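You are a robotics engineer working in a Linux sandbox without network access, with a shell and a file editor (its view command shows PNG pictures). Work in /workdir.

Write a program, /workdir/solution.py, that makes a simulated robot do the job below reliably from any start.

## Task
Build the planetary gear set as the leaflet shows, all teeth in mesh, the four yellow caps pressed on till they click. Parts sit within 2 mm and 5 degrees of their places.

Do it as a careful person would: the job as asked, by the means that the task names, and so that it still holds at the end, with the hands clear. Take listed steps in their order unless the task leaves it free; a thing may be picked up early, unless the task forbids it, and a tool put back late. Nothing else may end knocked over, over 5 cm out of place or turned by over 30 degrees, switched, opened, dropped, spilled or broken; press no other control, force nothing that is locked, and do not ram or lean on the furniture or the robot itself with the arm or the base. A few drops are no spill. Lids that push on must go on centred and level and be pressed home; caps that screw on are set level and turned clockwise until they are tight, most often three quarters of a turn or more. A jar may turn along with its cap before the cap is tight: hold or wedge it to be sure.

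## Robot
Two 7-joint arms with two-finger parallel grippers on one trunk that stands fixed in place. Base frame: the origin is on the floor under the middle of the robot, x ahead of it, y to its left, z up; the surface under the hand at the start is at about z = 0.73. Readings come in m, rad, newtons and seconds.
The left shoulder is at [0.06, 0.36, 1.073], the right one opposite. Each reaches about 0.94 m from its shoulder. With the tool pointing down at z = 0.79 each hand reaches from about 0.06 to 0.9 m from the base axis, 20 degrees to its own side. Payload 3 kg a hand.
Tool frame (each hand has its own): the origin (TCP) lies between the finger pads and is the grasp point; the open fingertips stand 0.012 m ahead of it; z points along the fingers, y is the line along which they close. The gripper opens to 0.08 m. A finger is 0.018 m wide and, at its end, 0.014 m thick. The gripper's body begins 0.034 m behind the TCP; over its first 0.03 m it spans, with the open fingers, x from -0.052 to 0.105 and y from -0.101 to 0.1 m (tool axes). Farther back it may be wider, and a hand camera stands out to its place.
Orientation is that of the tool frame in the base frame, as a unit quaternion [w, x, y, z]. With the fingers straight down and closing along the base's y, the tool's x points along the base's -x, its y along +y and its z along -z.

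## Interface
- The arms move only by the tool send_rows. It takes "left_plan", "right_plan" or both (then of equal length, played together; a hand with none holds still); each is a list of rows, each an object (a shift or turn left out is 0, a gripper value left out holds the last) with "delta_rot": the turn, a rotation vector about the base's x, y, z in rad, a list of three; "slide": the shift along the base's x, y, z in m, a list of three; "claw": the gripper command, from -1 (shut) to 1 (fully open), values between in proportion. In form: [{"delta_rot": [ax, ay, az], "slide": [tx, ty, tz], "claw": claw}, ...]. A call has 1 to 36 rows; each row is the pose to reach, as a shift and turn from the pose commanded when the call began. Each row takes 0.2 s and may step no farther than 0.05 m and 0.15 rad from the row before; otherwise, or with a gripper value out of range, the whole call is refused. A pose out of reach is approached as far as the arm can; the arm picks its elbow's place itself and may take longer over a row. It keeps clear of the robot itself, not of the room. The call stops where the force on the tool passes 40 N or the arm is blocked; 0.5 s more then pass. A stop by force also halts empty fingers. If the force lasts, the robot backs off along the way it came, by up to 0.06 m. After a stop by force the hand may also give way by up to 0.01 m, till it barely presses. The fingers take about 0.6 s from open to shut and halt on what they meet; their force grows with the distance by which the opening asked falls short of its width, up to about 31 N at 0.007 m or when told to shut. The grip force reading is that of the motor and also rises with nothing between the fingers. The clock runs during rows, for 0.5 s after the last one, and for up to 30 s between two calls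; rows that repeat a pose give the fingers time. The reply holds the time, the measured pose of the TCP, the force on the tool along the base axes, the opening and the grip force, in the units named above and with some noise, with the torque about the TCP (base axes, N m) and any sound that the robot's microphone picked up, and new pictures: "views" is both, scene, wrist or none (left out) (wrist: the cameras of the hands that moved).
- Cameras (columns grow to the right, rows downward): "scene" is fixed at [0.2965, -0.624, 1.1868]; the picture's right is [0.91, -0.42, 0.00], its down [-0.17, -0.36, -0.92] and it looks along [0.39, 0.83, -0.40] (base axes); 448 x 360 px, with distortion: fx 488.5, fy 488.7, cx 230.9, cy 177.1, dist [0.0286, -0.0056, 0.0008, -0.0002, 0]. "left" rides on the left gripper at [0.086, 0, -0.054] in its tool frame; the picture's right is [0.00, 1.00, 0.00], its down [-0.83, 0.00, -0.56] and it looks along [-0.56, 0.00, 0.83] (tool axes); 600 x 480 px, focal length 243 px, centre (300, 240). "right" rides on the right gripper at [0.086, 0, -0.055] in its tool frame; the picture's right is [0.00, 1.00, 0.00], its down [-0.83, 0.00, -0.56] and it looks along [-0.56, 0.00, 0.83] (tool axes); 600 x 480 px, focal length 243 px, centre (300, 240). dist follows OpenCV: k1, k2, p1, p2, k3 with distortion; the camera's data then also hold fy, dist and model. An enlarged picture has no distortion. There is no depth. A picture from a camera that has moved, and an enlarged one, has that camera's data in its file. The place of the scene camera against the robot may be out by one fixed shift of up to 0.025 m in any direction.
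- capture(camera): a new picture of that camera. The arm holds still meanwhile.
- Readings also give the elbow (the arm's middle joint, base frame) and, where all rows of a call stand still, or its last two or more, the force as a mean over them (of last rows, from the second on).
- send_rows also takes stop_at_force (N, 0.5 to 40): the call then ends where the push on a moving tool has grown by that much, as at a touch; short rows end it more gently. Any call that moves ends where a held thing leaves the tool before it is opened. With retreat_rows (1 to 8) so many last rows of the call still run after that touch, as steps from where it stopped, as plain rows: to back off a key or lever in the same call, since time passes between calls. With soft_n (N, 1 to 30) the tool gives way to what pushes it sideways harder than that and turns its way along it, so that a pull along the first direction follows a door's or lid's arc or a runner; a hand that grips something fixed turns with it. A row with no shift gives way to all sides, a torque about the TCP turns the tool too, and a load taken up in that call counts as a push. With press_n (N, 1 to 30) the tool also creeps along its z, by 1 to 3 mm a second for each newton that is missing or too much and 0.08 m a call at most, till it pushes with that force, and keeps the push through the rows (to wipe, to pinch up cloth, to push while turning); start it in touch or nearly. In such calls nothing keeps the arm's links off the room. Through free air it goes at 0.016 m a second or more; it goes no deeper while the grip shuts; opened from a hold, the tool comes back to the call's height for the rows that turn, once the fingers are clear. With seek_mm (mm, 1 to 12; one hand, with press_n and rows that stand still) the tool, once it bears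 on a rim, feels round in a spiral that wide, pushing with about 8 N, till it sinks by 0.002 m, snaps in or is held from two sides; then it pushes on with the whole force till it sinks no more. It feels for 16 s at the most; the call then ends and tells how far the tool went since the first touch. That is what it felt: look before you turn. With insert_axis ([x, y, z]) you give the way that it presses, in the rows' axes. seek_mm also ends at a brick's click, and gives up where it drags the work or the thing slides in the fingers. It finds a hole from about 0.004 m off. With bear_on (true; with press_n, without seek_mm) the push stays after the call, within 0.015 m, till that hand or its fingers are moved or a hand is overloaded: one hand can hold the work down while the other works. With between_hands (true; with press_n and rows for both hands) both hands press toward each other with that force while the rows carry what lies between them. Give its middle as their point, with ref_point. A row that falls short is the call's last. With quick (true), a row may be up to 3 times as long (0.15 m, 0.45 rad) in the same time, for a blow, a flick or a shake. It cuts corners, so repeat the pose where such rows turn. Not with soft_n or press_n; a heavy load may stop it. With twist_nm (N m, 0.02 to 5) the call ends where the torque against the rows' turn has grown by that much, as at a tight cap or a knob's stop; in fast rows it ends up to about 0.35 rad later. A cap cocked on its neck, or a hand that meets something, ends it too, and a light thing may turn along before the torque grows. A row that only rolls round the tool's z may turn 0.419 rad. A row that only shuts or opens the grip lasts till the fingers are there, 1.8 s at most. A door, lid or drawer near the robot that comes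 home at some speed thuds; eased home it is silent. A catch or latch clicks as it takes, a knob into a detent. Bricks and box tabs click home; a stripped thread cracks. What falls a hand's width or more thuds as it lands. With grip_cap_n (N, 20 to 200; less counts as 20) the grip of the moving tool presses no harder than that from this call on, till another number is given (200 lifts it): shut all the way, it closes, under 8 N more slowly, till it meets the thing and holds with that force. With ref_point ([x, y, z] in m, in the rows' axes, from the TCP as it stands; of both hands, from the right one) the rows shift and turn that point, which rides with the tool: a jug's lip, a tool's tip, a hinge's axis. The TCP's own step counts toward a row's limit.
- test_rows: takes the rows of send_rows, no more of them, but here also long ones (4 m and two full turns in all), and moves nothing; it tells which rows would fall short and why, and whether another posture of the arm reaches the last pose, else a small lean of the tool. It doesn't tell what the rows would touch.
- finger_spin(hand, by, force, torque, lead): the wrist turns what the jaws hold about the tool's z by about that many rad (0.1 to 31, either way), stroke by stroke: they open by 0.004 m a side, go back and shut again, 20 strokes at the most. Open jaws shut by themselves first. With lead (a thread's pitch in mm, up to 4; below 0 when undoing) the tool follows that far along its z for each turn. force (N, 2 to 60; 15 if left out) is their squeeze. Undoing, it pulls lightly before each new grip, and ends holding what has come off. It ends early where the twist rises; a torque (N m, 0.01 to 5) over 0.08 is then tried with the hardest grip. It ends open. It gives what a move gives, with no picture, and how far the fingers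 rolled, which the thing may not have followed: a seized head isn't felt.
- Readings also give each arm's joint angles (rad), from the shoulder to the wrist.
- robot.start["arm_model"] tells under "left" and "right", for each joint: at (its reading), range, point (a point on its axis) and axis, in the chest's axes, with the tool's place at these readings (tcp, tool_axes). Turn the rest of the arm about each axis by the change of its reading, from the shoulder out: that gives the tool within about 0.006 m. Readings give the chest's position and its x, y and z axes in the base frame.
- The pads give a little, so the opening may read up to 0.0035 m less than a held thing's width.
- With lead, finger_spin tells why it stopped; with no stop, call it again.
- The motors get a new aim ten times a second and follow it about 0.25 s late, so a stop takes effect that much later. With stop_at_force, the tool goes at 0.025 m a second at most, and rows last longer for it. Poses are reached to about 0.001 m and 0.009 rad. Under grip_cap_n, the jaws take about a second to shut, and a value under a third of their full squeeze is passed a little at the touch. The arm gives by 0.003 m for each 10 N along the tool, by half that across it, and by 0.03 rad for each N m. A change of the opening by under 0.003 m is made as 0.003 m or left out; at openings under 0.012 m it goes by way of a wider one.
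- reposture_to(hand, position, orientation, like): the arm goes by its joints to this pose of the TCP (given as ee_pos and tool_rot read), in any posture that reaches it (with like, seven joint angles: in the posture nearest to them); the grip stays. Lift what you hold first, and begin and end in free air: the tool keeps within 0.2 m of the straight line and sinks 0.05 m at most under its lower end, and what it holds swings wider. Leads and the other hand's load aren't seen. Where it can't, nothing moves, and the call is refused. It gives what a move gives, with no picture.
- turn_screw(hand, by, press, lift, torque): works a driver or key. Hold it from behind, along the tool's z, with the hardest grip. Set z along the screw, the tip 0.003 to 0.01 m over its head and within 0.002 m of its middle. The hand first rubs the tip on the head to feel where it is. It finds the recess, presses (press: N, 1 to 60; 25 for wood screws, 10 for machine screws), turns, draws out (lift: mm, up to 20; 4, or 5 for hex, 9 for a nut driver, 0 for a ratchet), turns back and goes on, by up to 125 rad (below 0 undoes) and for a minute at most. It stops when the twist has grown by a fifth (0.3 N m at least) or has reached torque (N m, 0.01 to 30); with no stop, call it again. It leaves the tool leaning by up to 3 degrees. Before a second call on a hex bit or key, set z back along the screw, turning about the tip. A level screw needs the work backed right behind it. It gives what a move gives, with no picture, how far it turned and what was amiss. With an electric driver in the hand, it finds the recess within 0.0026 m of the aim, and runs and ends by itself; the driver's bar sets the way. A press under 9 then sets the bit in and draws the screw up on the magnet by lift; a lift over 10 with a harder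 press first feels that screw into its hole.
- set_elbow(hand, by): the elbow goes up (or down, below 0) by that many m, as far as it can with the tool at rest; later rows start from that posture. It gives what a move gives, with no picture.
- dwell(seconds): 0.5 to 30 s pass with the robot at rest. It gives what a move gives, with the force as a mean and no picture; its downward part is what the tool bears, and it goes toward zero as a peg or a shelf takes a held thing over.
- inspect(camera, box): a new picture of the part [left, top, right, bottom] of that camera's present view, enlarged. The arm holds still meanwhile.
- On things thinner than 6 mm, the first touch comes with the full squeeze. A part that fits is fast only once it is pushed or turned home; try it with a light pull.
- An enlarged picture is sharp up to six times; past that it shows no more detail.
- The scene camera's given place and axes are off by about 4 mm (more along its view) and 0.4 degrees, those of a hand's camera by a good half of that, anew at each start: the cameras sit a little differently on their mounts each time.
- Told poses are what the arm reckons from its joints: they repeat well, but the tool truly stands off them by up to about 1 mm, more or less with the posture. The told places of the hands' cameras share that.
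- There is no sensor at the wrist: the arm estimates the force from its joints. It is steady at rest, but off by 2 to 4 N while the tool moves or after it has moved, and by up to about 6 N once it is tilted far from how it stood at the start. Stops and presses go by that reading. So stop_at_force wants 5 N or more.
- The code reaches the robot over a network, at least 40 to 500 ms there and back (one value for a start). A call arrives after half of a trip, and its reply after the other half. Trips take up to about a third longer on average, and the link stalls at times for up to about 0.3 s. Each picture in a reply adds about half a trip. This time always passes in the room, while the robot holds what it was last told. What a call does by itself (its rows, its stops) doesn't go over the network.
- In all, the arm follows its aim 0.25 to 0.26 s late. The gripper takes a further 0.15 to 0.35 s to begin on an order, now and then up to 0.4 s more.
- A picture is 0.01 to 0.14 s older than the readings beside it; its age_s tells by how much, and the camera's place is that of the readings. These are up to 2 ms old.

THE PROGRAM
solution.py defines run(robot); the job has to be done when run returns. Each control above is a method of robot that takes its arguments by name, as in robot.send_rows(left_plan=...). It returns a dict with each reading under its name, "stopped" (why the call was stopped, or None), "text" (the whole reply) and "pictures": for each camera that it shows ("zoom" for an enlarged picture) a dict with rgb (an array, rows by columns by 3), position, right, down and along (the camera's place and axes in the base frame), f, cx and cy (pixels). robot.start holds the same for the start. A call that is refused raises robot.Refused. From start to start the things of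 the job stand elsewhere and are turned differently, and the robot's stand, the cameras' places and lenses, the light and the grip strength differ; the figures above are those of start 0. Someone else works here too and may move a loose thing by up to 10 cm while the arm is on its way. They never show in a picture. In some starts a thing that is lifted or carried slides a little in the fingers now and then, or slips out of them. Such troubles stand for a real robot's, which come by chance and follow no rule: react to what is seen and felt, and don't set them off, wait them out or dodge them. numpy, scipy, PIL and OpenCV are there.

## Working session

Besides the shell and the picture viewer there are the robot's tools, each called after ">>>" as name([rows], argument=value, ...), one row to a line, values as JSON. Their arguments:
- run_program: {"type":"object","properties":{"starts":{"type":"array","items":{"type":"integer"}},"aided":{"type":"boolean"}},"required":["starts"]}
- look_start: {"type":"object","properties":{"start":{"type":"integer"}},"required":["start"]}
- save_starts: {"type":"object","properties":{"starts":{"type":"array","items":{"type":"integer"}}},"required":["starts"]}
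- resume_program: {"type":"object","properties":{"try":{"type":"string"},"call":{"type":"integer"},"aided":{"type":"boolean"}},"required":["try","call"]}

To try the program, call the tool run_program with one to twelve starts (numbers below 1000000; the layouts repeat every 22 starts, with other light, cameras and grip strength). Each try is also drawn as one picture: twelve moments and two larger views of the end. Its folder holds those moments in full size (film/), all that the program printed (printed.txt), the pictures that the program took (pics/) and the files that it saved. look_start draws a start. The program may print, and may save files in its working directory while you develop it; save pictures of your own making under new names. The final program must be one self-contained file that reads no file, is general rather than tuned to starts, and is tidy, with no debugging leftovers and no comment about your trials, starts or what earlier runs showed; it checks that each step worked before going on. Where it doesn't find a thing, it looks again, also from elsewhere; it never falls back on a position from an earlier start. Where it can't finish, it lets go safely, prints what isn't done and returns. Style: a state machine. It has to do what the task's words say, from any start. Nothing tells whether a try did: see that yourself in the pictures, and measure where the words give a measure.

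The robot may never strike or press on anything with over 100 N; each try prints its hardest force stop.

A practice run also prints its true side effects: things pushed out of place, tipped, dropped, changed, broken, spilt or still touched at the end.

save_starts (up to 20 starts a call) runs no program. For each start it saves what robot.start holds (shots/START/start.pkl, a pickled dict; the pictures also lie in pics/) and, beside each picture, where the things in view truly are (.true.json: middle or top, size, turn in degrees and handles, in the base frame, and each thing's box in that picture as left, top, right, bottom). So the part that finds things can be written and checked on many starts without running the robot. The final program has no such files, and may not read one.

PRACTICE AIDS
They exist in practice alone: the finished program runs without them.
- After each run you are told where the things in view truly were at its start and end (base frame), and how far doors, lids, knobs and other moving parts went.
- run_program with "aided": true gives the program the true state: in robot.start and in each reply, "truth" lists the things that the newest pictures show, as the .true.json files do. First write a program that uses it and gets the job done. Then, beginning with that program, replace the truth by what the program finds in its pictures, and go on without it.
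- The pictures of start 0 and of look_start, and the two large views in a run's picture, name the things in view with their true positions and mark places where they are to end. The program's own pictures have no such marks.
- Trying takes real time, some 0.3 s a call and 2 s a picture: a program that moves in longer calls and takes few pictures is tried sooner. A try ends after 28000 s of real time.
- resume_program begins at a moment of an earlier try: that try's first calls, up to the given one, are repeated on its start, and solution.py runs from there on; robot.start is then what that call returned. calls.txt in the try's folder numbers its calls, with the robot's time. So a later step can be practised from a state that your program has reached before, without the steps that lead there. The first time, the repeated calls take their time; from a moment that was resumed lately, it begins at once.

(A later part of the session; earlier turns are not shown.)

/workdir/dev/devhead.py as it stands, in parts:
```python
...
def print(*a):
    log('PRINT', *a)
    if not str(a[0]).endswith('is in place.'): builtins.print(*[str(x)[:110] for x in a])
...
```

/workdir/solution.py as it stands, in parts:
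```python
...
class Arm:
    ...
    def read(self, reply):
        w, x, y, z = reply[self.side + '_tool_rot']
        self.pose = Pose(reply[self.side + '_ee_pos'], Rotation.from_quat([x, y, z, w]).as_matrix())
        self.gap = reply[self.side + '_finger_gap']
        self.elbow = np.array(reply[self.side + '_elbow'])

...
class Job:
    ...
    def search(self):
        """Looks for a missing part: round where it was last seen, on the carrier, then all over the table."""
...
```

```bash
cd /workdir && cat src/40_chart.py src/60_arm.py
```

```text
# ---------------------------------------------------------------- the bench seen from above

COLOURS = {   # log(red / green) and log(blue / green), less those of the table top, and their spreads
    'table': (0.0, 0.0, 0.04, 0.05), 'wood': (0.33, -0.26, 0.05, 0.08), 'brass': (0.42, -0.75, 0.08, 0.18),
    'yellow': (0.32, -1.3, 0.08, 0.3), 'copper': (0.65, -0.48, 0.15, 0.2), 'red': (1.15, -0.1, 0.25, 0.15),
    'grey': (0.15, 0.06, 0.06, 0.1), 'blue': (-0.3, 0.4, 0.2, 0.15), 'other': (0.0, 0.0, 3.0, 3.0)}
LABEL = {name: index for index, name in enumerate(('unseen', *COLOURS, 'known'))}
CORNER, CELLS = np.array([0.1, -0.8]), (1050, 1750)   # all maps have rows along x and 1 mm cells


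def cell_of(points):
    index = np.rint((points[..., :2] - CORNER) / MM).astype(np.int32)
    return np.clip(index[..., 0], 0, CELLS[0] - 1), np.clip(index[..., 1], 0, CELLS[1] - 1)


def place_of(row, column, z):
    return np.array([*(CORNER + np.array([row, column]) * MM), z])


def disc(radius):
    return cv2.getStructuringElement(cv2.MORPH_ELLIPSE, (2 * round(radius / MM) + 1,) * 2)


def opened(mask, width):
    """The mask without all that is narrower than the width."""
    kernel = np.ones((round(width / MM) // 2 * 2 + 1,) * 2, np.uint8)
    return cv2.morphologyEx(mask.astype(np.uint8), cv2.MORPH_OPEN, kernel) > 0


def borders(mask):
    return cv2.findContours(mask.astype(np.uint8), cv2.RETR_EXTERNAL, cv2.CHAIN_APPROX_SIMPLE)[0]


def chroma(rgb):
    light = np.log(cv2.GaussianBlur(rgb.astype(np.float32), (0, 0), 0.8) + 6)
    return light[..., ::2] - light[..., 1:2]


def table_chroma(views):
    """The greenest of the colours that fill much of the pictures: what this camera makes of the table top."""
    pixels = np.concatenate([chroma(view.rgb)[::6, ::6].reshape(-1, 2) for view in views])
    modes = []
    for centre in pixels[::len(pixels) // 60]:
        for _ in range(4):
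            near = np.abs(pixels - centre).max(axis=1) < 0.05
            centre = pixels[near].mean(axis=0)
        modes.append((near.mean(), centre))
    most = max(share for share, _ in modes)
    return min((centre for share, centre in modes if share > 0.3 * most), key=lambda centre: centre[0])


def colour_labels(view, known=()):
    """The colour of each pixel, with the known things (each given by points on it) blotted out."""
    model = np.array(list(COLOURS.values()), np.float32)
    if view.labels is None:
        apart = ((chroma(view.rgb) - view.table_chroma)[..., None, :] - model[:, :2]) / model[:, 2:]
        view.labels = 1 + np.argmin((apart ** 2).sum(axis=-1) + 2 * np.log(model[:, 2:].prod(axis=1)), axis=-1)
    labels = view.labels.astype(np.uint8)
    for points in known:
        points = points[view.camera.local(points)[:, 2] > 30 * MM]
        if len(points):
            hull = cv2.convexHull(view.project(points).astype(np.int32))
            cv2.fillConvexPoly(labels, hull, LABEL['known'])
            cv2.polylines(labels, [hull], True, LABEL['known'], 2 + round(5 * MM * view.scale(points.mean(axis=0))))
    return labels


def from_above(view, image, z):
    """An image of the view's size, laid out on the map as if all of it lay at the height z."""
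    K = np.array([[view.f, 0, view.centre[0]], [0, view.f, view.centre[1]], [0, 0, 1]])
    plane = np.column_stack([[0, MM, 0], [MM, 0, 0], place_of(0, 0, z) - view.camera.p])
    return cv2.warpPerspective(image, K @ view.camera.R.T @ plane, CELLS[::-1],
                               flags=cv2.INTER_NEAREST | cv2.WARP_INVERSE_MAP)


def chart(views, z, known=()):
    """The map of colours, each cell taken from the view that looks at it most closely and steeply."""
    labels, best = np.zeros(CELLS, np.uint8), np.zeros(CELLS, np.float32)
    for view in views:
        height, width = view.rgb.shape[:2]
        steepness = -view.rays(np.dstack(np.meshgrid(np.arange(width), np.arange(height))))[..., 2]
        worth = from_above(view, (view.f * steepness ** 3 / (view.camera.p[2] - z)).astype(np.float32), z)
        better = worth > best
        best[better] = worth[better]
        labels[better] = from_above(view, colour_labels(view, known), z)[better]
    return labels


def carrier_guesses(views):
    """Rough poses of the carrier from the blue patches of its base's size, the nearest first."""
    blue = opened(chart(views, TABLE + 12 * MM) == LABEL['blue'], 7 * MM).astype(np.uint8)
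    poses = []
    for border in borders(cv2.morphologyEx(blue, cv2.MORPH_CLOSE, disc(15 * MM))):
        (column, row), sides, angle = cv2.minAreaRect(border)
        if 60 < min(sides) and 110 < max(sides) < 220:
            poses.append(Pose(place_of(row, column, TABLE), turn(UP * -rad(angle))))
    return sorted(poses, key=lambda pose: pose.p[0])


def coloured_spots(view, kind, known, region):
    """Places in the region that have the colour and about the size of the kind, each with a score up to 1."""
    z = TABLE + 6 * MM + kind.height / 2
    labels = from_above(view, colour_labels(view, known), z)
    column, row, width, height = cv2.boundingRect(labels)
    window = np.s_[row:row + height, column:column + width]
    mask = ((labels == LABEL[kind.colour]) & region)[window].astype(np.float32)
    radius = 0.7 * kind.radius if kind is PLATE else kind.radius
    r = np.hypot(*np.meshgrid(*[span(-radius - 12 * MM, radius + 12 * MM, MM)] * 2))
    body = (r < radius) & (r > (radius - 8 * MM if kind is RING else 0))
    rim = (r > radius + 5 * MM) & (r < radius + 12 * MM)
    score = cv2.filter2D(mask, -1, (body / body.sum() - rim / rim.sum()).astype(np.float32),
                         borderType=cv2.BORDER_CONSTANT)
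    whole = cv2.erode((labels > 0).astype(np.uint8), np.ones((31, 31), np.uint8))[window] > 0
    peaks = whole & (score > 0.3) & (score == cv2.dilate(score, np.ones((21, 21), np.uint8)))
    return [(float(score[i, j]), place_of(row + i, column + j, z)) for i, j in np.argwhere(peaks)]


class Relief:
    """A map of heights that tells how far things stay clear and what is hidden."""

    def __init__(self, heights):
        self.heights = cv2.morphologyEx(heights, cv2.MORPH_CLOSE, np.ones((3, 3), np.uint8))
        self.widened = {0: self.heights}

    def over(self, points, margin=0):
        """Height of the points over all that lies within the margin of them; below 0, edges don't count."""
        if margin not in self.widened:
            self.widened[margin] = (cv2.dilate if margin > 0 else cv2.erode)(self.heights, disc(abs(margin)))
        return points[..., 2] - self.widened[margin][cell_of(points)]

    def clearance(self, p, R, points, margin):
        """For each of many placements (origins p, axes R) of some points, the least height over the relief."""
        least = [self.over(p[i:i + 400, None] + points @ R[i:i + 400].transpose(0, 2, 1), margin).min(axis=1)
                 for i in range(0, len(p), 400)]
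        return np.concatenate(least + [np.zeros(0)])

    def landing(self, eye, point, height):
        """Where the middle of a thing of this height is, if it rests on the relief and is seen toward the point."""
        ray = point + np.outer(span(-0.08, 0.01, MM), unit(point - eye))
        return ray[np.argmax(np.append(self.over(ray[:-1]) < height / 2, True))]

    def floors(self, point, radius):
        """The lowest and the highest level near a point on which a part may rest."""
        levels = -self.over(lattice(*[span(-radius, radius, 2 * MM)] * 2, [0]) + [*point[:2], 0])
        return np.minimum(np.percentile(levels, [2, 98]), TABLE + 63 * MM)

    def hides(self, points, view):
        ray = points + unit(view.camera.p - points) * span(2 * MM, 70 * MM, 2 * MM)[:, None, None]
        return (self.over(ray) < -1.5 * MM).any(axis=0)


class Bench:
    """All that is known of the bench: what is fixed on it, the carrier with its parts, and the loose parts."""

    LEAFLET_SLOPE = 2.0
    CABLE_HEIGHT = 12 * MM

    def __init__(self):
        self.ground = np.full(CELLS, TABLE, np.float32)   # table, boards, leaflet and walls
        self.top = np.ones(CELLS, bool)                   # where the table top is
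        self.bare = np.zeros(CELLS, bool)                 # where it was seen with nothing on it
        self.clutter = np.zeros(CELLS, bool)              # cables and whatever else is no known part
        self.carrier = None
        self.seats = []                                   # (kind, pin) of the parts that are in place
        self.loose = []
        self.posts = []                                   # where the thrust ring's stand is
        self.mesh = 0j                                    # its angle is the phase of the gears' teeth

    def seat(self, kind, pin, phase=None):
        """The pose of a part that is in place; a gear is turned so that it meshes with the others."""
        phase = np.angle(self.mesh) if phase is None else phase
        spin = {SUN: phase / 16, PLANET: (pin or 0) * np.pi / 2 - (np.pi + phase) / 14, RING: -phase / 44}.get(kind, 0)
        return self.carrier.pose @ Pose(seat_place(kind, pin), turn(UP * spin))

    def note_teeth(self, view, hidden):
        """Adds what a picture shows of the seated gears' teeth to what is known of their phase."""
        phases = np.arange(16) * np.pi / 8
        reach = max(1.5, 0.3 * MM * view.scale(self.carrier.middle))
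        for kind, pin in self.seats:
            if kind in (SUN, PLANET):
                scores = [evidence([Matches(view, kind.shape, self.seat(kind, pin, phase), reach, hidden)])
                          for phase in phases]
                self.mesh += np.clip(max(scores) - np.median(scores) - 2, 0, 8) * np.exp(1j * phases[np.argmax(scores)])

    def seated(self):
        return [Part(kind, self.seat(kind, pin)) for kind, pin in self.seats]

    def parts(self):
        return [self.carrier] * bool(self.carrier) + self.seated() + self.loose

    def outlines(self):
        return [part.outline for part in self.parts()]

    def next_seat(self):
        """The kind of part that the leaflet wants next, and its pin (None for the middle)."""
        pins = sorted(range(4), key=lambda pin: -self.seat(BUSH, pin).p[0])
        steps = [(kind, pin) for kind in LEAFLET_ORDER for pin in (pins if kind.count > 1 else [None])]
        return next((step for step in steps if step not in self.seats), (None, None))

    def missing(self):
        """The kinds of which not all parts are known, the largest first."""
        kinds = [part.kind for part in self.parts()]
        return sorted((kind for kind in LEAFLET_ORDER if kinds.count(kind) < kind.count), key=lambda kind: -kind.size)

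    def add_loose(self, part):
        """Notes a part, if one was found, and with the thrust ring the stand that it waits on."""
        if part is None:
            return
        self.loose.append(part)
        if part.kind is THRUST and not self.posts and abs(part.pose.p[2] - BOARD - THRUST_STAND) < 3 * MM:
            grid = lattice(span(-11, 11, 1), span(-11, 11, 1), [0]) * MM
            r = np.linalg.norm(grid, axis=1)
            self.posts = [part.pose.p + grid[r < 11 * MM], part.pose.p + grid[r < 5 * MM] + UP * THRUST.height]

    def map_fixtures(self, views):
        """Finds the boards, and takes all that is bulky and ends the table top for the slanted leaflet or a wall."""
        boards = np.zeros(CELLS, np.uint8)
        for border in borders(opened(chart(views, BOARD, self.outlines()) == LABEL['wood'], 15 * MM)):
            if cv2.contourArea(border) > 130 ** 2:
                cv2.fillConvexPoly(boards, np.rint(cv2.boxPoints(cv2.minAreaRect(border))).astype(np.int32), 1)
        labels = chart(views, TABLE, self.outlines())
        bare = cv2.medianBlur((labels == LABEL['table']).astype(np.uint8), 5) > 0
        bulky = opened(~(bare | (labels == LABEL['known']) | (boards > 0)), 50 * MM)
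        _, regions = cv2.connectedComponents((~bulky).astype(np.uint8))
        top = opened(regions == regions[cell_of(self.carrier.pose.p)], 50 * MM)
        behind = np.cumsum(~top & (np.cumsum(top, axis=0) > 0), axis=0) > 0
        rise = behind * (8 * MM + self.LEAFLET_SLOPE * MM * np.cumsum(behind, axis=0))
        self.top = top & ~behind
        self.bare = self.top & bare
        self.ground = (TABLE + np.where(top.any(axis=0), rise, 2.0)).astype(np.float32)
        self.ground[self.top & (boards > 0)] = BOARD

    def sides(self, margin):
        """The least and the greatest y that keep this far from the table's sides."""
        columns = CORNER[1] + MM * np.flatnonzero(self.top[cell_of(self.carrier.pose.p)[0]])
        return columns[0] + margin, columns[-1] - margin

    def map_clutter(self, views):
        labels = chart(views, TABLE + 4 * MM, self.outlines())
        strange = opened(~np.isin(labels, [LABEL[name] for name in ('table', 'wood', 'known')]), 5 * MM)
        self.clutter = np.where(labels > 0, strange, self.clutter) & self.top

    def spots(self, views, kind):
        """Places where an unknown part of the kind may lie, the likeliest first."""
        region = cv2.erode(self.top.astype(np.uint8), np.ones((11, 11), np.uint8)) > 0
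        known = [part.outline for part in self.parts() if part in self.loose or part.kind.colour == kind.colour]
        if kind.colour == 'grey':
            known.append(self.carrier.pose(CARRIER.surface[CARRIER.surface[:, 2] > 20 * MM][::10]))
        relief = self.relief(clutter=False)
        off_boards = cv2.distanceTransform((self.ground != np.float32(BOARD)).astype(np.uint8), cv2.DIST_L2, 5) * MM
        found = [(score - 2 * min(off_boards[cell_of(point)], 0.15), relief.landing(view.camera.p, point, kind.height))
                 for view in views for score, point in coloured_spots(view, kind, known, region)]
        points = []
        for _, point in sorted(found, key=lambda spot: -spot[0]):
            if all(np.linalg.norm((point - other)[:2]) > max(kind.radius, 14 * MM) for other in points):
                points.append(point)
        return points

    def relief(self, *without, clutter=True):
        heights = self.ground.copy()
        if clutter:
            heights[self.clutter] += self.CABLE_HEIGHT
        points = [part.pose(part.kind.surface) for part in self.parts() if part not in without] + self.posts
        points = np.concatenate(points + [np.zeros((1, 3))]).astype(np.float32)
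        np.maximum.at(heights, cell_of(points), points[:, 2])
        return Relief(heights)

    def free_spot(self):
        """A bare place in front of the carrier, where either hand can put a part down."""
        bare = self.bare & ~self.clutter & (self.relief().heights < TABLE + MM)
        room = cv2.distanceTransform(bare.astype(np.uint8), cv2.DIST_L2, 5)[::5, ::5] * MM
        places = CORNER + np.dstack(np.indices(room.shape)) * 5 * MM
        away = np.linalg.norm(places - [0.45, self.carrier.pose.p[1] / 2], axis=2)
        return np.append(places.reshape(-1, 2)[np.argmax(np.minimum(room, 0.1) - 0.2 * away)], TABLE)


# ---------------------------------------------------------------- one arm with its camera

class Trouble(Exception):
    """A move did not go as planned."""


def camera_pose(picture):
    u, _, vt = np.linalg.svd(np.array([picture['right'], picture['down'], picture['along']]).T)
    return Pose(picture['position'], u @ vt)


class Arm:
    FREE_ROWS = 300   # rows of the picture that the fingers never reach
    CLIMB = 0.02      # how far the hand rises or sinks in a row while it travels
    CEILING = 1.1     # and the highest that it goes

    def __init__(self, robot, side):
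        self.robot, self.side = robot, side
        self.read(robot.start)
        picture = robot.start['pictures'][side]
        self.f, self.size = picture['f'], np.array(picture['rgb'].shape[1::-1])
        self.mount = self.pose.inv() @ camera_pose(picture)
        self.correction = Pose()      # the camera's true place in its told frame
        self.table_chroma = None
        self.load = None              # points of a held part, in the tool's frame
        self.clicked = False          # set when a move is heard to snap something home
        self.rest = Pose([0.38, SHOULDERS[side][1], 1.03], DOWN)

    def read(self, reply):
        w, x, y, z = reply[self.side + '_tool_rot']
        self.pose = Pose(reply[self.side + '_ee_pos'], Rotation.from_quat([x, y, z, w]).as_matrix())
        self.gap = reply[self.side + '_finger_gap']
        self.elbow = np.array(reply[self.side + '_elbow'])

    def elbow_swing(self):
        """How far the elbow stands outward of the upright plane through shoulder and wrist."""
        shoulder = SHOULDERS[self.side]
        outward = unit(np.cross(UP, self.pose.p - WRIST * self.pose.axis - shoulder)) * np.sign(shoulder[1])
        return (self.elbow - shoulder) @ outward

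    def mind_elbow(self):
        """Raises an elbow that has drifted sideways, where it could meet a wall or a shelf."""
        if abs(self.elbow_swing()) > 0.07:
            self.read(self.robot.set_elbow(hand=self.side, by=0.1))
            log('   elbow raised, now %.0f' % (self.elbow_swing() * 1e3))  #dev

    def hand_points(self, gap):
        return np.vstack([finger_points(gap), BODY] + ([] if self.load is None else [self.load]))

    def rows(self, poses, gap=None):
        rows = [{'slide': (pose.p - self.pose.p).tolist(), 'delta_rot': rotvec(pose.R @ self.pose.R.T).tolist()}
                for pose in poses]
        claw = {} if gap is None else {'claw': float(np.clip(2 * gap / WIDE_OPEN - 1, -1, 1))}
        return {self.side + '_plan': [{**row, **claw} for row in rows]}

    def move(self, *poses, pace=0.03, gap=None, **options):
        """Goes straight from pose to pose, `pace` metres to a row. Returns the last reply."""
        poses = list(poses)
        while poses:
            steps, last = [], self.pose
            while poses and len(steps) < 36 and np.linalg.norm(rotvec(last.R @ self.pose.R.T)) < 2.5:
                shift, spin = poses[0].p - last.p, rotvec(poses[0].R @ last.R.T)
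                count = np.ceil(max(np.linalg.norm(shift) / pace, np.linalg.norm(spin) / min(0.14, 12 * pace)))
                last = poses.pop(0) if count <= 1 else Pose(last.p + shift / count, turn(spin / count) @ last.R)
                steps.append(last)
            reply = self.robot.send_rows(**self.rows(steps, gap), **options)
            self.read(reply)
            self.clicked |= 'snap' in reply['text']
            log_move(self, steps[-1], reply, options)  #dev
            if reply['stopped'] or np.linalg.norm(self.pose.p - steps[-1].p) > 0.03:
                break
        return reply

    def set_gap(self, gap):
        self.move(self.pose, gap=gap)

    def rise(self, by, direction=UP):
        self.move(self.pose.shifted(by * direction), pace=0.01)

    def route(self, goal, relief):
        """Poses that lead to the goal, climbing where the relief asks for it; None if there is no way."""
        ends = (self.pose, goal)
        leans = np.array([lean_and_yaw(end.R)[0] for end in ends])
        yaws = [wrist_turn(self.side, end.p, end.R) + bearing_of(self.side, end.p) for end in ends]
        turning = abs(yaws[1] - yaws[0]) + np.linalg.norm(leans[1] - leans[0])
        count = 1 + int(max(np.linalg.norm(goal.p - self.pose.p) / 0.03, turning / 0.12))
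        share = np.linspace(0, 1, 4 * count + 1)
        p = self.pose.p + np.outer(share, goal.p - self.pose.p)
        R = turn(leans[0] + np.outer(share, leans[1] - leans[0])) @ tool_axes(yaws[0] + share * (yaws[1] - yaws[0]))
        needed = p[:, 2] + 12 * MM - relief.clearance(p, R, self.hand_points(self.gap), 8 * MM)
        needed[np.logical_and.accumulate(needed > self.CEILING)] = self.pose.p[2]   # no wall is where the hand is
        rows_apart = count * np.abs(share[:, None] - share)
        level = np.max(needed - self.CLIMB * np.maximum(rows_apart - 1.5, 0), axis=1)
        if level.max() > self.CEILING:
            return None
        p[:, 2] = np.maximum(p[:, 2], level)
        poses = [Pose(*place) for place in zip(p[::4], R[::4])]
        up = poses[:1] * 2 if level[0] > self.pose.p[2] else []
        down = poses[-1:] + [goal] if level[-1] > goal.p[2] else []
        return up + poses[1:] + down

    def can_follow(self, poses):
        poses = poses[::-(1 + len(poses) // 36)][::-1]
        text = self.robot.test_rows(**self.rows(poses))['text']
        if 'short' in text: log('   test', text[:200])  #dev
        return 'short' not in text

    def follow(self, poses, gap=None):
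        """Travels through free air, and raises Trouble if something is in the way."""
        self.mind_elbow()
        reply = self.move(*poses, pace=0.04, gap=gap)
        if not reply['stopped'] and np.linalg.norm(self.pose.p - poses[-1].p) > 3 * MM:
            reply = self.move(poses[-1])
        if reply['stopped']:
            raise Trouble(reply['stopped'])

    def picture(self, left, top, height):
        box = [int(left), int(top), int(left + height * 5 // 4), int(top + height)]
        picture = self.robot.inspect(camera=self.side, box=box)['pictures']['zoom']
        view = View(picture['rgb'], picture['f'], (picture['cx'] - 0.5, picture['cy'] - 0.5), camera_pose(picture),
                    self.correction, self.table_chroma)
        self.pose = view.told @ self.mount.inv()
        view.tool, view.gap = self.pose, self.gap
        log_view(self, view)  #dev
        return view

    def look(self, point, radius):
        """An enlarged picture of all within the radius of the point."""
        seen = (self.pose @ self.mount @ self.correction).local(point)
        half = np.clip(self.f * radius * np.linalg.norm(seen) / seen[2] ** 2, 40, self.size[1] / 2) // 4 * 4
        corner = self.size / 2 + self.f * seen[:2] / seen[2] - [1.25 * half, half]
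        return self.picture(*np.clip(corner, 0, self.size - [2.5 * half, 2 * half]), 2 * half)

    def look_wide(self, full=False):
        """A picture of what lies in front of the fingers: enlarged, or at the camera's full width."""
        if not full:
            return self.picture((self.size[0] - 1.25 * self.FREE_ROWS) / 2, 0, self.FREE_ROWS)
        view = self.picture(0, 0, self.size[1])
        view.rgb = view.rgb[:self.FREE_ROWS]
        return view
```

```bash
cd /workdir && cat src/55_plan.py && sed -n 232,305p src/70_job.py
```

```text
# ---------------------------------------------------------------- planning how to take and set down a part

SEATING_PLAY, PARKING_PLAY = 2.5 * MM, 4.5 * MM   # how far each finger draws back to let go


def parking_leans(kind):
    """The pitches at which the tool can put a part on the table; a plate on edge keeps the hand well above it."""
    return rad(np.arange(-85, 61, 5) if kind is PLATE else np.arange(-50, 31, 5))


def remaining_tilt(kind, held, leans):
    """The tilt that a held part has when the tool is pitched by each of the leans."""
    upward = -np.sin(leans) * held.axis[0] - np.cos(leans) * held.axis[2]
    return np.arccos(np.clip(np.abs(upward) if kind.two_sided else upward, -1, 1))


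def tilt_cost(kind, tilt):
    """What remains to be done for a part that is let go at this tilt: it tips upright, lies down or stays."""
    if kind is PLATE:
        return np.interp(deg(tilt), [0, 15, 60, 72, 80], [0, 0.2, 1, 2, 8])
    return np.interp(deg(tilt), [0, 15, 28, 45, 75, 90, 105, 120, 135, 180], [0, 0.2, 1, 4, 4, 4, 4.4, 5.5, 8, 8])


class Hold:
    """One way to pinch a part: its pose in the tool's frame, its width there, and the widest that the fingers pass."""

    GRIP, RELEASE = 0.0, 1   # the opening that is asked for to hold the part, and which way it changes to let go

    def __init__(self, kind, pose, width, widest, cost, period=0.0):
        self.pose, self.width, self.widest, self.cost = pose, width, widest, cost
        self.period = period   # the turn about the part's axis after which it can be had again; 0: any
        self.pitch = np.arccos(np.clip(-pose.axis[2], -1, 1))   # of the tool, when the part is upright
        self.parking_cost = 3.5 + tilt_cost(kind, remaining_tilt(kind, pose, parking_leans(kind))).min()

    def opening(self, play, passing=True):
        """An opening with this play on each side: of all that the fingers pass, or just of what they hold."""
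        return max((self.widest if passing else self.width) + 2 * play, 12.5 * MM)

    def reads_as(self, gap):
        return -3.6 * MM < gap - self.width < 2 * MM

    def is_empty(self, gap):
        return abs(gap - self.GRIP) < 2.5 * MM

    def loosened(self, gap, wanted):
        """The wanted opening, or one that surely frees the part if that is too near the present one."""
        return gap + self.RELEASE * max(self.RELEASE * (wanted - gap), 4 * MM)


class SpreadHold(Hold):
    """The backs of the fingers press outward in a part's bore, so that a heavy ring hangs from its middle."""

    GRIP, RELEASE = WIDE_OPEN, -1

    def opening(self, play, passing=True):
        return self.width - 2 * (play + 2 * MM)


class AskewHold(Hold):
    """The pads pinch a part across opposite rims, and it may turn between them."""

    def reads_as(self, gap):
        return not self.is_empty(gap) and gap < self.width + 2 * MM


def holds_by_band(kind, band):
    length = band.high - band.low
    pad = lattice(span(-10.5, 10.5, 3), [0], span(-10, 13.5, 3)) * MM
    steepest = 85 if kind is PLATE else 140 if kind.two_sided else 180
    for pitch, across, depth in lattice(np.arange(-175, 181, 5), [-6, -3, 0, 3, 6], np.arange(2, 13, 1.5)):
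        R = turn([0, rad(pitch), 0]) @ DOWN
        pose = Pose([across * MM, 0, depth * MM] - R[:, 2] * (band.low + band.high) / 2, R)
        x, _, z = pose(np.outer(np.linspace(band.low, band.high, 21), UP)).T
        contact = length * np.mean((np.abs(x) < 8 * MM) & (z > -5 * MM) & (z < 11.5 * MM))
        x, _, z = pose.local(pad).T
        on_wider_piece = band.radius < 0.9 * kind.radius and np.any((z > 0) & (z < band.low) & (abs(x) < kind.radius))
        if contact > min(0.6 * length, 4.5 * MM) and not on_wider_piece and abs(pitch) <= steepest:
            widest = kind.radius if abs(pitch) > 35 and steepest == 180 else band.radius
            cost = band.cost + 2 * max(0, 1 - contact / min(length, 11 * MM)) + 0.4 * (across / 6) ** 2
            yield Hold(kind, pose, 2 * band.radius, 2 * widest, cost)


def holds_by_ends(kind):
    shallowest = max(12, kind.bands[0].radius / MM + 5)
    for sign, across, depth in lattice([-1, 1], [-8, -4, 0, 4, 8], np.arange(4, shallowest + 0.1, 2)):
        pose = kind.with_middle(np.array([across, 0, depth]) * MM, turn([sign * np.pi / 2, 0, 0]))
        yield Hold(kind, pose, kind.height, kind.height, 0.5 + (across / 8) ** 2 + (max(depth - 5, 0) / 6) ** 2)


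def holds_by_arm():
    """For a plate that lies upside down: the pads pinch the end of an arm, so that it can be turned over."""
    for sign, pitch, depth in lattice([-1, 1], np.arange(100, 201, 5), [4, 7, 10]):
        R = turn([0, sign * rad(pitch), 0]) @ DOWN
        end = np.array([-28.5 * sign, 0, 2.4]) * MM
        yield Hold(PLATE, Pose(UP * depth * MM - R @ end, R), 17 * MM, 17 * MM, depth / 10, PLATE.period)


def holds_in_ring():
    """The fingertips end just over the teeth, inside the collar."""
    for pitch, short in lattice(rad(np.arange(-20, 21, 5)), [0, 3]):
        R = turn([0, pitch, 0]) @ DOWN
        depth = (7.5 + short + 9 * abs(np.sin(pitch))) * MM
        yield SpreadHold(RING, Pose(UP * depth - R[:, 2] * 24 * MM, R), 70 * MM, 70 * MM, 0.3 * short + 4 * abs(pitch))


@functools.lru_cache(maxsize=None)
def holds_of(kind):
    if kind is RING:
        return list(holds_in_ring())
    holds = [hold for band in kind.bands for hold in holds_by_band(kind, band)]
    return holds + list(holds_by_arm() if kind is PLATE else holds_by_ends(kind))


@functools.lru_cache(maxsize=None)
def askew_holds_of(kind):
    """Holds that are only good for taking a part out of a tight place."""
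    holds = []
    for skew, pitch, across, depth in lattice(span(-80, 80, 10), np.arange(0, 360, 7.5), [-6, 0, 6], [4, 7, 10]):
        pose = kind.with_middle(np.array([across, 0, depth]) * MM, turn([0, rad(pitch), 0]) @ turn([rad(skew), 0, 0]))
        points = pose(kind.outline)
        x, y, z = points[np.argsort(points[:, 1])[[0, -1]]].T
        width, offset = round(np.ptp(y), 4), np.hypot(np.ptp(x), np.ptp(z))
        if np.all((np.abs(x) < 8.5 * MM) & (z > -5 * MM) & (z < 11.5 * MM)) and offset < 0.7 * width < 42 * MM:
            holds.append(AskewHold(kind, pose.shifted([0, -y.mean(), 0]), width, width, 2 * offset / width))
    return holds


def tools_around(target, spins, held):
    """Tool poses (origins, axes) that put a held part at the target, for each spin about the part's axis."""
    R = target.R @ turn(np.outer(spins, UP)) @ held.R.T
    return target.p - R @ held.p, R


def way_in(R):
    """The direction, as nearly upward as may be, from which open fingers come without touching the part."""
    closing = R[..., 1]
    return unit(UP - closing * closing[..., 2:])


def crowding(relief, p, R, gap, approach=()):
    """How far hand poses must rise to be clear of the relief, and a cost for how close they come to it."""
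    fingers = finger_points(gap)
    rise = np.maximum(0.8 * MM - relief.clearance(p, R, fingers, 1 * MM),
                      1.5 * MM - relief.clearance(p, R, BODY, 4 * MM)).clip(0)
    cost = np.full(len(p), np.inf)
    near = rise < 7 * MM
    p, R = p[near] + np.outer(rise[near], UP), R[near]
    close = relief.clearance(p, R, fingers, 2 * MM)
    cost[near] = (0.3 * (close < 2 * MM) + 0.5 * (close < 0) + 0.3 * (relief.clearance(p, R, fingers, 5 * MM) < 0)
                  + 0.5 * (relief.clearance(p, R, BODY, 12 * MM) < 0))
    for back in approach:
        cost[near] += np.where(relief.clearance(p + back * way_in(R), R, fingers, 1 * MM) < 0.8 * MM, np.inf, 0)
    return rise, cost


@dataclasses.dataclass
class Option:
    """A pose for one hand, with its opening and what it costs."""
    cost: float
    side: str
    tool: Pose
    gap: float = WIDE_OPEN
    rise: float = 0.0       # how far above the pose the hand has to let go
    hold: Hold = None
    spin: float = 0.0
    direct: bool = False    # whether a grasp leads straight on to the part's seat

    def resembles(self, other):
        return (self.side == other.side and np.trace(self.tool.R.T @ other.tool.R) > 2.85
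                and np.linalg.norm(self.tool.p - other.tool.p) < 0.1)


def ranked(cost, side, p, R, gap=WIDE_OPEN, rise=None):
    return [Option(cost[i], side, Pose(p[i], R[i]), gap, 0.0 if rise is None else rise[i])
            for i in np.argsort(cost) if np.isfinite(cost[i])]


def grasp_options(side, part, holds, relief):
    """All the ways in which this hand can get one of the holds on the part where it lies."""
    kind, target = part.kind, part.pose
    if kind is PLATE:
        spins = rad(np.arange(0, 360, 15))
    else:
        level = np.cross(UP, target.axis) if np.sin(target.tilt) > 0.035 else np.cross(UP, target.p - SHOULDERS[side])
        spins = rad(np.arange(0, 360, 10)) + np.arctan2(-level @ target.R[:, 0], level @ target.R[:, 1])
    used, found = [], []
    for hold in holds:
        p, R = tools_around(target, spins, hold.pose)
        fits = (R[:, 2, 0] > -np.sin(rad(36))) & (R[:, 2, 2] < -np.cos(rad(53))) & (np.abs(R[:, 2, 1]) < 0.4)
        if hold.period:
            fits &= np.abs(wrap(spins, hold.period)) < rad(1)
        used += [hold] * fits.sum()
        found.append((spins[fits], p[fits], R[fits]))
    if not used:
        return []
    spin, p, R = (np.concatenate(column) for column in zip(*found))
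    cost = posture_cost(side, p, R) + [hold.cost for hold in used] + 8 * R[:, 2, 1] ** 2 + 0.6 * R[:, 2, 0] ** 2
    options = []
    for play, extra in ((3.5 * MM, 0), (2 * MM, 0.6)):
        gaps = np.array([hold.opening(play) for hold in used])
        for gap in np.unique(gaps):
            index = np.flatnonzero((gaps == gap) & np.isfinite(cost))
            index = index[relief.clearance(p[index], R[index], finger_points(gap)[::7], 1 * MM) > 0]
            rise, crowded = crowding(relief, p[index], R[index], gap, (6 * MM, 15 * MM))
            clear = (rise == 0) & np.isfinite(crowded)
            options += [Option(cost[i] + extra + c, side, Pose(p[i], R[i]), gap, hold=used[i], spin=spin[i])
                        for i, c in zip(index[clear], crowded[clear])]
    return options


def seating_options(side, kind, held, gap, seat, relief):
    """All the ways in which this hand can put the held part on its seat and open to the gap, the best first."""
    pitch = np.arccos(np.clip(-held.axis[2], -1, 1))
    if pitch > rad(27):
        return []
    spins = rad(np.arange(0, 360, 7.5)) - np.arctan2(held.R[1, 0], held.R[1, 1])
    p, R = tools_around(seat, np.arange(4) * np.pi / 2 if kind is PLATE else spins, held)
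    rise, crowded = crowding(relief, p, R, gap)
    cost = posture_cost(side, p, R) + crowded + (1 if kind is CAP else 0.15) * rise / MM + (pitch / rad(13)) ** 2
    return ranked(np.where((rise > 1.5 * MM) & (kind is CAP), np.inf, cost), side, p, R, gap, rise)


def parking_options(side, kind, held, gap, spot, relief):
    """All the ways in which this hand can put the held part down at the spot, the best first."""
    leans = parking_leans(kind)
    fine = span(leans[0], leans[-1], rad(1))
    leans = np.unique([*leans, fine[np.argmin(remaining_tilt(kind, held, fine))]])
    lean, yaw = lattice(leans, rad(np.arange(0, 360, 15))).T
    R = tool_axes(yaw, lean)
    p = spot - R @ kind.middle(held)
    p[:, 2] = spot[2] - (held(kind.outline) @ R[:, 2].T).min(axis=0)
    rise, crowded = crowding(relief, p, R, gap)
    cost = (posture_cost(side, p, R) + crowded + 0.4 * rise / MM + 0.3 * lean ** 2
            + tilt_cost(kind, remaining_tilt(kind, held, lean)))
    return ranked(cost, side, p, R, gap, rise)


def plans_for(part, holds, seat, relief):
    """Grasps of the part. Each leads on to the seat, or else to the table for a better grasp."""
    plans = []
    for side in SHOULDERS:
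        seating_cost = {}
        for grasp in grasp_options(side, part, holds, relief):
            hold, spin = grasp.hold, round(grasp.spin % (np.pi / 2), 3) if part.kind is PLATE else 0.0
            if (hold, spin) not in seating_cost:
                held, gap = hold.pose @ Pose(R=turn(UP * -spin)), hold.opening(SEATING_PLAY, passing=False)
                seatings = seating_options(side, part.kind, held, gap, seat.shifted(-UP * 0.7 * MM), relief)
                seating_cost[hold, spin] = seatings[0].cost if seatings else np.inf
            grasp.direct = seating_cost[hold, spin] < hold.parking_cost
            grasp.cost += min(seating_cost[hold, spin], hold.parking_cost)
            plans.append(grasp)
    return plans


def view_options(arm, point, distance, relief, yaws=None, pitches=(-15, 0, 15, 30), angles=(12, 25, 38), avoid=()):
    """Poses from which the hand's camera sees the point steeply, from about the distance and not as in `avoid`."""
    if yaws is None:
        yaws = bearing_of(arm.side, point) + rad(np.arange(-120, 121, 30))
    yaw, pitch, angle, factor = lattice(yaws, rad(pitches), rad(angles), [1, 1.2, 1.45, 1.75, 2.1]).T
    R = tool_axes(yaw, pitch)
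    ray = R[:, :, 2] * np.cos(angle)[:, None] - R[:, :, 0] * np.sin(angle)[:, None]
    p = point - ray * (distance * factor)[:, None] - R @ arm.mount.p
    cost = (posture_cost(arm.side, p, R) + ((pitch + angle) / rad(40)) ** 2 + 3 * np.log(factor) + pitch ** 2
            + 0.1 * np.abs(wrap(yaw - lean_and_yaw(arm.pose.R)[1])))
    for earlier in avoid:
        cost += 3 * np.exp(-np.sum((ray - unit(point - earlier)) ** 2, axis=1) / 0.15)
    cost[relief.clearance(p, R, arm.hand_points(WIDE_OPEN), 10 * MM) < 15 * MM] = np.inf
    return ranked(cost, arm.side, p, R)


                if self.go_and_face(carrier.middle, 0.17, arm.side, yaws=yaws, pitches=(pitch, pitch + 10)):
                    views.append(arm.look(carrier.middle, 0.075))
            if len(views) > 1:
                start = Pose([*carrier.pose.p[:2], TABLE], carrier.pose.R)
                pose, correction, support = fit_carrier_and_mount(views, start, Pose())
                log('   calibrated', arm.side, pose.p * 1e3, deg(pose.yaw), correction.p * 1e3, deg(rotvec(correction.R)), support)  #dev
                if support > 0.45:
                    carrier.pose, arm.correction = pose, correction
                    return
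        raise Trouble('the %s camera could not be calibrated' % arm.side)

    def fit_held(self, view):
        """Updates the held part's pose in the hand from a picture. Tells whether it was seen there."""
        expected = self.arm.pose @ self.held
        pose, matches = fit_in_fingers(view, self.kind, expected)
        log_fit(view, self.kind, pose, matches, 'held moved %s %.1f' % (expected.local(pose.p) * 1e3, deg(np.arccos(min(1, pose.axis @ expected.axis)))))  #dev
        as_expected = Part(self.kind, pose).agrees_with(Part(self.kind, expected), 1.5 * MM)
        if quality(matches) < (0.25 if as_expected else 0.35):
            return False
        self.hold_at(self.arm.pose.inv() @ pose)
        return True

    def hold_at(self, held):
        self.held = held
        self.arm.load = None if held is None else held(self.kind.outline[::1 + len(self.kind.outline) // 80])

    def check_grip(self):
        if self.grasp.hold.is_empty(self.arm.gap):
            raise Trouble('the %s has left the fingers' % self.kind.name)

    def let_go(self, gap):
        self.last_seen = self.kind.middle(self.arm.pose @ self.held)
        self.arm.set_gap(self.grasp.hold.loosened(self.arm.gap, gap))
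        self.hold_at(None)

    def height_over_seat(self, view, kind, pin):
        """How far above its seat the picture shows the part; None if it is not on its pin."""
        seat = self.bench.seat(kind, pin)
        hidden = hidden_by(self.bench.relief(self.bench.carrier, clutter=False), self.bench.carrier)
        fits = []
        for height in span(0, kind.entry - kind.seat, 2.5 * MM):
            pose = seat.shifted(UP * height)
            if kind.period and kind is not PLATE:
                pose = best_phase([view], kind, pose, hidden)
            fits.append(refine([view], kind, pose, 1.2 * MM, hidden, every=2))
        pose, matches = max(fits, key=lambda fit: evidence(fit[1]))
        ray = unit(kind.middle(pose) - view.camera.p)
        on_axis = pose.shifted(ray * ((seat.p - pose.p)[:2] @ ray[:2]) / (ray[:2] @ ray[:2]))
        log_fit(view, kind, pose, matches, 'seat off %s height %.2f' % ((pose.p - seat.p) * 1e3, (on_axis.p[2] - seat.p[2]) * 1e3))  #dev
        if quality(matches) < 0.3 or np.linalg.norm((pose.p - seat.p)[:2]) > 3 * MM:
            return None
        return max(on_axis.p[2] - seat.p[2], np.sin(pose.tilt) * kind.radius - MM)

    def fit_carrier(self, view, *parts):
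        """Updates the carrier's pose and its gears' phase. Tells whether it was seen about where it should be."""
        carrier = self.bench.carrier
        start = Pose([*carrier.pose.p[:2], TABLE], carrier.pose.R)
        pose, matches = refine_around(view, assembly(self.bench.seats), start, hidden_by(*parts), level=True)
        log_fit(view, CARRIER, pose, matches, 'carrier moved %s %.2f' % ((pose.p - carrier.pose.p) * 1e3, deg(pose.yaw - carrier.pose.yaw)))  #dev
        if quality(matches) < 0.35 or abs(pose.p[2] - TABLE) > 2.5 * MM:
            return False
        carrier.pose = pose
        if self.kind in (PLANET, RING):
            self.bench.note_teeth(view, hidden_by(self.bench.relief(carrier, clutter=False), *parts))
            log('   mesh %.0f (%.0f)' % (deg(np.angle(self.bench.mesh)), abs(self.bench.mesh)))  #dev
        return True

    def overview(self):
        """Wide views of the table from high up, from more places if the carrier is not in the first ones."""
        views = {arm: [] for arm in self.arms.values()}
        for arm in views:
            arm.follow([arm.rest], gap=WIDE_OPEN)
        for stations in (((0.38, 0.36, -15), (0.55, 0.27, 15)), ((0.6, 0.1, 5), (0.5, 0.1, -5))):
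            for arm, own in views.items():
```

```bash
cd /workdir && sed -n 300,335p src/70_job.py; cat dev/devhead.py | head -120; ls dev; cat summ.py
```

```text
        """Wide views of the table from high up, from more places if the carrier is not in the first ones."""
        views = {arm: [] for arm in self.arms.values()}
        for arm in views:
            arm.follow([arm.rest], gap=WIDE_OPEN)
        for stations in (((0.38, 0.36, -15), (0.55, 0.27, 15)), ((0.6, 0.1, 5), (0.5, 0.1, -5))):
            for arm, own in views.items():
                for x, y, pitch in stations:
                    arm.follow([Pose([x, np.copysign(y, arm.rest.p[1]), arm.rest.p[2]], tool_axes(0, rad(pitch)))])
                    own.append(arm.look_wide(full=True))
                arm.follow([arm.rest])
                arm.table_chroma = table_chroma(own)
                for view in own:
                    view.table_chroma = arm.table_chroma
            if carrier_guesses(sum(views.values(), [])):
                return views
        raise GiveUp('the carrier was not found')

    # ---- the states

    def look_around(self):
        """Finds the carrier, calibrates both cameras on it, and maps the bench and its parts."""
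        bench, overview = self.bench, self.overview()
        views = sum(overview.values(), [])
        bench.carrier = Part(CARRIER, carrier_guesses(views)[0])
        bench.map_fixtures(views)
        for arm in self.arms.values():
            arm.rest.p[1] = np.clip(arm.rest.p[1], *bench.sides(0.15))
            arm.follow([arm.rest])
        self.use('right')
        if not self.find_carrier(views):
            raise Trouble('the carrier was not found')
        for side in ('right', 'left'):
            self.use(side)
            self.calibrate()
            for view in overview[self.arm]:
                view.camera = view.told @ self.arm.correction
import pickle, time, os, builtins
np.set_printoptions(precision=2, suppress=True, linewidth=220)
LOGF = open('log.txt', 'w'); VIEWS = []; T0 = time.time(); DEV = {'n': 0, 't': 0}
def log(*a): builtins.print(*a, file=LOGF, flush=True)
def print(*a):
    log('PRINT', *a)
    if not str(a[0]).endswith('is in place.'): builtins.print(*[str(x)[:110] for x in a])
class dev_robot:
    def __init__(s, r):
        s.r = r; s.start = r.start; s.Refused = r.Refused; DEV['robot'] = s
        if RESUME:
            s.start = dict(r.start, pictures={h: dict(f=243, rgb=np.zeros((480, 600, 3)), position=[0, 0, 0], right=[1, 0, 0], down=[0, 1, 0], along=[0, 0, 1]) for h in ('left', 'right')})
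    def __getattr__(s, k):
        def f(**a):
            DEV['n'] += 1; r = getattr(s.r, k)(**a); DEV['t'] = r.get('time_s', DEV['t']); return r
        return f
def log_move(arm, goal, st, opt):
    h = arm.side
    extra = [l[:150] for l in st['text'].split('\n') if not any(l.startswith(x) for x in ('time_s', 'left_', 'right_', 'stops so far', 'chest', 'left joints', 'right joints', 'stopped'))]
    log(' #%d %s t%.0f' % (DEV['n'], h[0], st['time_s']), 'p', (arm.pose.p * 1e3).round(1), 'e', ((arm.pose.p - goal.p) * 1e3).round(1), '%.1f' % deg(np.linalg.norm(rotvec(arm.pose.R @ goal.R.T))), 'F', st[h + '_ft_force'], 'gap %.1f/%.0fN' % (arm.gap * 1e3, st[h + '_finger_force']), 'el %.0f/%.0f j %s' % (arm.elbow_swing() * 1e3, arm.elbow[1] * 1e3, ','.join('%.1f' % x for x in st[h + '_joint angles'][:3])), ','.join(opt), 'STOP ' + st['stopped'][11:100] if st['stopped'] else '', extra or '')
def log_view(arm, v):
    v.index = len(VIEWS)
    VIEWS.append(dict(call=DEV['n'], side=arm.side, f=v.f, centre=v.centre, told=(v.told.p, v.told.R), corr=(arm.correction.p, arm.correction.R), tc=arm.table_chroma, tool=(arm.pose.p, arm.pose.R), gap=arm.gap, fits=[]))
def log_fit(v, kind, pose, ms, tag):
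    log('   v%d' % v.index, kind.name, 'q %.2f n %d' % (quality(ms), sum(len(m.weight) for m in ms)), 'at', (kind.middle(pose) * 1e3).round(1), 'tilt %.1f' % deg(pose.tilt), tag)
    VIEWS[v.index]['fits'].append(dict(kind=kind.name, pose=(pose.p, pose.R), tag=tag, q=quality(ms), pixels=ms[0].pixels.astype(np.float32), weight=ms[0].weight.astype(np.float16)))
def log_state(job, state):
    log('==', state.__name__, job.kind and job.kind.name, job.pin, 'call', DEV['n'], 't', DEV['t'], 'rt %.0f' % (time.time() - T0))
    if state.__name__ in ('choose', 'locate', 'search'):
        b = job.bench; P = lambda p: (p.p, p.R)
        pickle.dump(dict(carrier=P(b.carrier.pose), seats=[(k.name, p) for k, p in b.seats], loose=[(p.kind.name, P(p.pose)) for p in b.loose], posts=b.posts, mesh=b.mesh, clutter=np.packbits(b.clutter), side=job.arm.side, state=state.__name__, last_seen=job.last_seen,
                         arms={s: dict(pose=P(a.pose), gap=a.gap, mount=P(a.mount), corr=P(a.correction), tc=a.table_chroma, f=a.f) for s, a in job.arms.items()}), __import__('gzip').open('state%04d.pkl.gz' % DEV['n'], 'wb'))
        dev_end()
def log_bench(b):
    np.savez_compressed('bench.npz', ground=b.ground, top=b.top, bare=b.bare)
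    log('stock', [(p.kind.name[:5], (p.middle * 1e3).round().astype(int).tolist(), round(deg(p.pose.tilt))) for p in b.loose], 'missing', [k.name for k in b.missing()])
def log_plan(job):
    g = job.grasp
    log('   plan', g.side, 'cost %.1f' % g.cost, 'direct', g.direct, 'tilt %.0f' % deg(job.part.pose.tilt), 'pitch %.0f' % deg(g.hold.pitch), 'held', g.hold.pose.p * 1e3, 'lean %.0f roll %.0f twist %.0f gap %.1f' % (-deg(np.arcsin(g.tool.R[2, 0])), deg(np.arcsin(g.tool.R[2, 1])), deg(wrist_turn(g.side, g.tool.p, g.tool.R)), g.gap * 1e3))
def dev_end(): pickle.dump(VIEWS, open('views.pkl', 'wb'))
RESUME = None; EXPERIMENT = None
def dev_start(job):
    if not RESUME: return None
    import base64, zlib
    S, Z, call = pickle.loads(zlib.decompress(base64.b64decode(RESUME))); DEV['n'] = call
    N = {k.name: k for k in LEAFLET_ORDER}; B = job.bench
    B.ground, B.top, B.bare = Z['ground'], Z['top'], Z['bare']; B.carrier = Part(CARRIER, Pose(*S['carrier'])); B.seats = [(N[k], p) for k, p in S['seats']]
    B.loose = [Part(N[k], Pose(*p)) for k, p in S['loose']]; B.posts = S['posts']; B.mesh = S['mesh']; B.clutter = np.unpackbits(S['clutter'])[:CELLS[0] * CELLS[1]].reshape(CELLS) > 0
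    for h, a in job.arms.items():
        m = S['arms'][h]; a.mount, a.correction, a.table_chroma, a.f = Pose(*m['mount']), Pose(*m['corr']), m['tc'], m['f']
    job.arm = job.arms[S['side']]; job.last_seen = S['last_seen']; log_bench(B)
    if S['state'] != 'choose': job.kind, job.pin = B.next_seat()
    if EXPERIMENT:
        def experiment(): return EXPERIMENT(job)
        return experiment
    return getattr(job, S['state'])


base.py
cal.pkl
data.py
detours.py
devhead.py
drops.py
e1.py
e2.py
e3.py
e4.py
e5.py
ed.py
exp1.py
exp2.py
exphead.py
faults.py
g1.py
g2.py
g3.py
g4.py
geo.py
heldstat.py
lg.sh
lib.py
mont.py
qstat.py
relief.py
ringoff.py
search.pkl
show.py
stockfits.py
t1.py
t10.py
t11.py
t12.py
t13.py
t2.py
t20.py
t21.py
t22.py
t23.py
t24.py
t25.py
t3.py
t4.py
t5.py
t6.py
t7.py
t8.py
t9.py
t_cal.py
t_search.py
truth.py
v1.py
x_press.py
x_spread.py
import json,pickle,sys
for s in range(20):
    T={}
    for c in ['scene','left','right']:
        for t in json.load(open(f'shots/{s}/pics/000_{c}.true.json'))['things']:
            T[(t['name'],tuple(t['centre']))]=t
    st=pickle.load(open(f'shots/{s}/start.pkl','rb'))
    out=[]
    for (n,c),t in sorted(T.items()):
        if n=='planet carrier': car=t
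        elif t['tilt']>0: out.append(f"{n}@{c[0]:.2f},{c[1]:.2f},{c[2]:.3f} t{t['tilt']}")
    xs=[c[0] for n,c in T]; ys=[c[1] for n,c in T]
    sun=[c for n,c in T if n=='ring gear']; pl=[round(c[1],2) for n,c in T if n=='planet gear']
    print(s,len(T),'car',car['centre'],car['yaw'],'x',min(xs),max(xs),'y',min(ys),max(ys),'ring',sun,'L',st['left_ee_pos'],'R',st['right_ee_pos'],out)
    names=set(n for n,c in T)
print(names)
```

```bash
cd /workdir && cat > dev/lint.py <<'E'
import ast,sys,re,collections
s=open('/workdir/solution.py').read(); t=ast.parse(s)
for i,l in enumerate(s.splitlines(),1):
    if len(l)>120: print('long',i,len(l),l.strip()[:60])
    if re.search(r'\blog(_\w+)?\(',l) and 'np.log' not in l or '#dev' in l: print('dev',i,l.strip()[:80])
names=collections.Counter(n.id for n in ast.walk(t) if isinstance(n,ast.Name) and isinstance(n.ctx,ast.Load))
attrs=collections.Counter(n.attr for n in ast.walk(t) if isinstance(n,ast.Attribute) and isinstance(n.ctx,ast.Load))
for n in ast.walk(t):
    if isinstance(n,(ast.FunctionDef,ast.ClassDef)) and not names[n.name]+attrs[n.name] and not n.name.startswith('__'): print('unused def',n.name)
    if isinstance(n,ast.Attribute) and isinstance(n.ctx,ast.Store) and not attrs[n.attr]: print('unused attr',n.attr,n.lineno)
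    if isinstance(n,(ast.Import,ast.ImportFrom)):
        for a in n.names:
            if not names[a.asname or a.name]: print('unused import',a.name)
    if isinstance(n,ast.FunctionDef):
        used={m.id for m in ast.walk(n) if isinstance(m,ast.Name) and isinstance(m.ctx,ast.Load)}
        for a in n.args.args:
            if a.arg not in used and a.arg!='self': print('unused arg',n.name,a.arg)
        for m in ast.walk(n):
            if isinstance(m,ast.Name) and isinstance(m.ctx,ast.Store) and m.id not in used and m.id!='_': print('unused local',n.name,m.id,m.lineno)
for n in t.body:
    if isinstance(n,ast.Assign):
        for m in ast.walk(n):
            if isinstance(m,ast.Name) and isinstance(m.ctx,ast.Store) and not names[m.id]: print('unused global',m.id)
E
python3 dev/lint.py; head -20 solution.py; tail -20 solution.py
```

```text
dev 671 COLOURS = {   # log(red / green) and log(blue / green), less those of the table 
long 1024 121 return lambda points, view: np.any([fingers_hide(points, vie
long 1590 121 face = functools.partial(self.go_and_face, aim, 0.15 + size 
long 1632 123 point = carrier.middle + heading(carrier.pose.yaw + (k + 0.5
long 1895 122 arm.move(seated.shifted(UP * {CAP: 2 * MM, RING: rise - 2 * 
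long 1910 123 arm.move(arm.pose.shifted(UP * 8 * MM), arm.pose.shifted(UP 
long 1919 127 if look and not self.go_and_face(kind.middle(seat), 0.14, ar
unused arg opening passing
unused attr pitch 1058
import contextlib
import copy
import dataclasses
import functools

import cv2
import numpy as np
from scipy.spatial import ConvexHull
from scipy.spatial.transform import Rotation

MM = 1e-3
UP = np.array([0.0, 0.0, 1.0])
DOWN = np.diag([-1.0, 1.0, -1.0])   # the tool with its fingers straight down
TABLE = 0.73
BOARD = TABLE + 9 * MM
rad, deg = np.radians, np.degrees


# ---------------------------------------------------------------- frames

            if self.held is not None:
                self.set_down()
        if self.held is not None:
            arm.move(arm.pose.shifted(-UP * 0.15), pace=4 * MM, stop_at_force=10)
            self.let_go(self.grasp.hold.opening(PARKING_PLAY))
        arm.rise(0.05)
        with contextlib.suppress(Trouble):
            self.go_to_rest()


def run(robot):
    job = Job(robot)
    try:
        job.run(job.look_around)
    except (GiveUp, robot.Refused) as reason:
        seats = [kind for kind, _ in job.bench.seats]
        undone = ['%d x %s' % (kind.count - seats.count(kind), kind.name)
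                  for kind in LEAFLET_ORDER if seats.count(kind) < kind.count]
        print('Not finished: %s. Not in place: %s.' % (reason, ', '.join(undone)))
        job.stop_safely()
```

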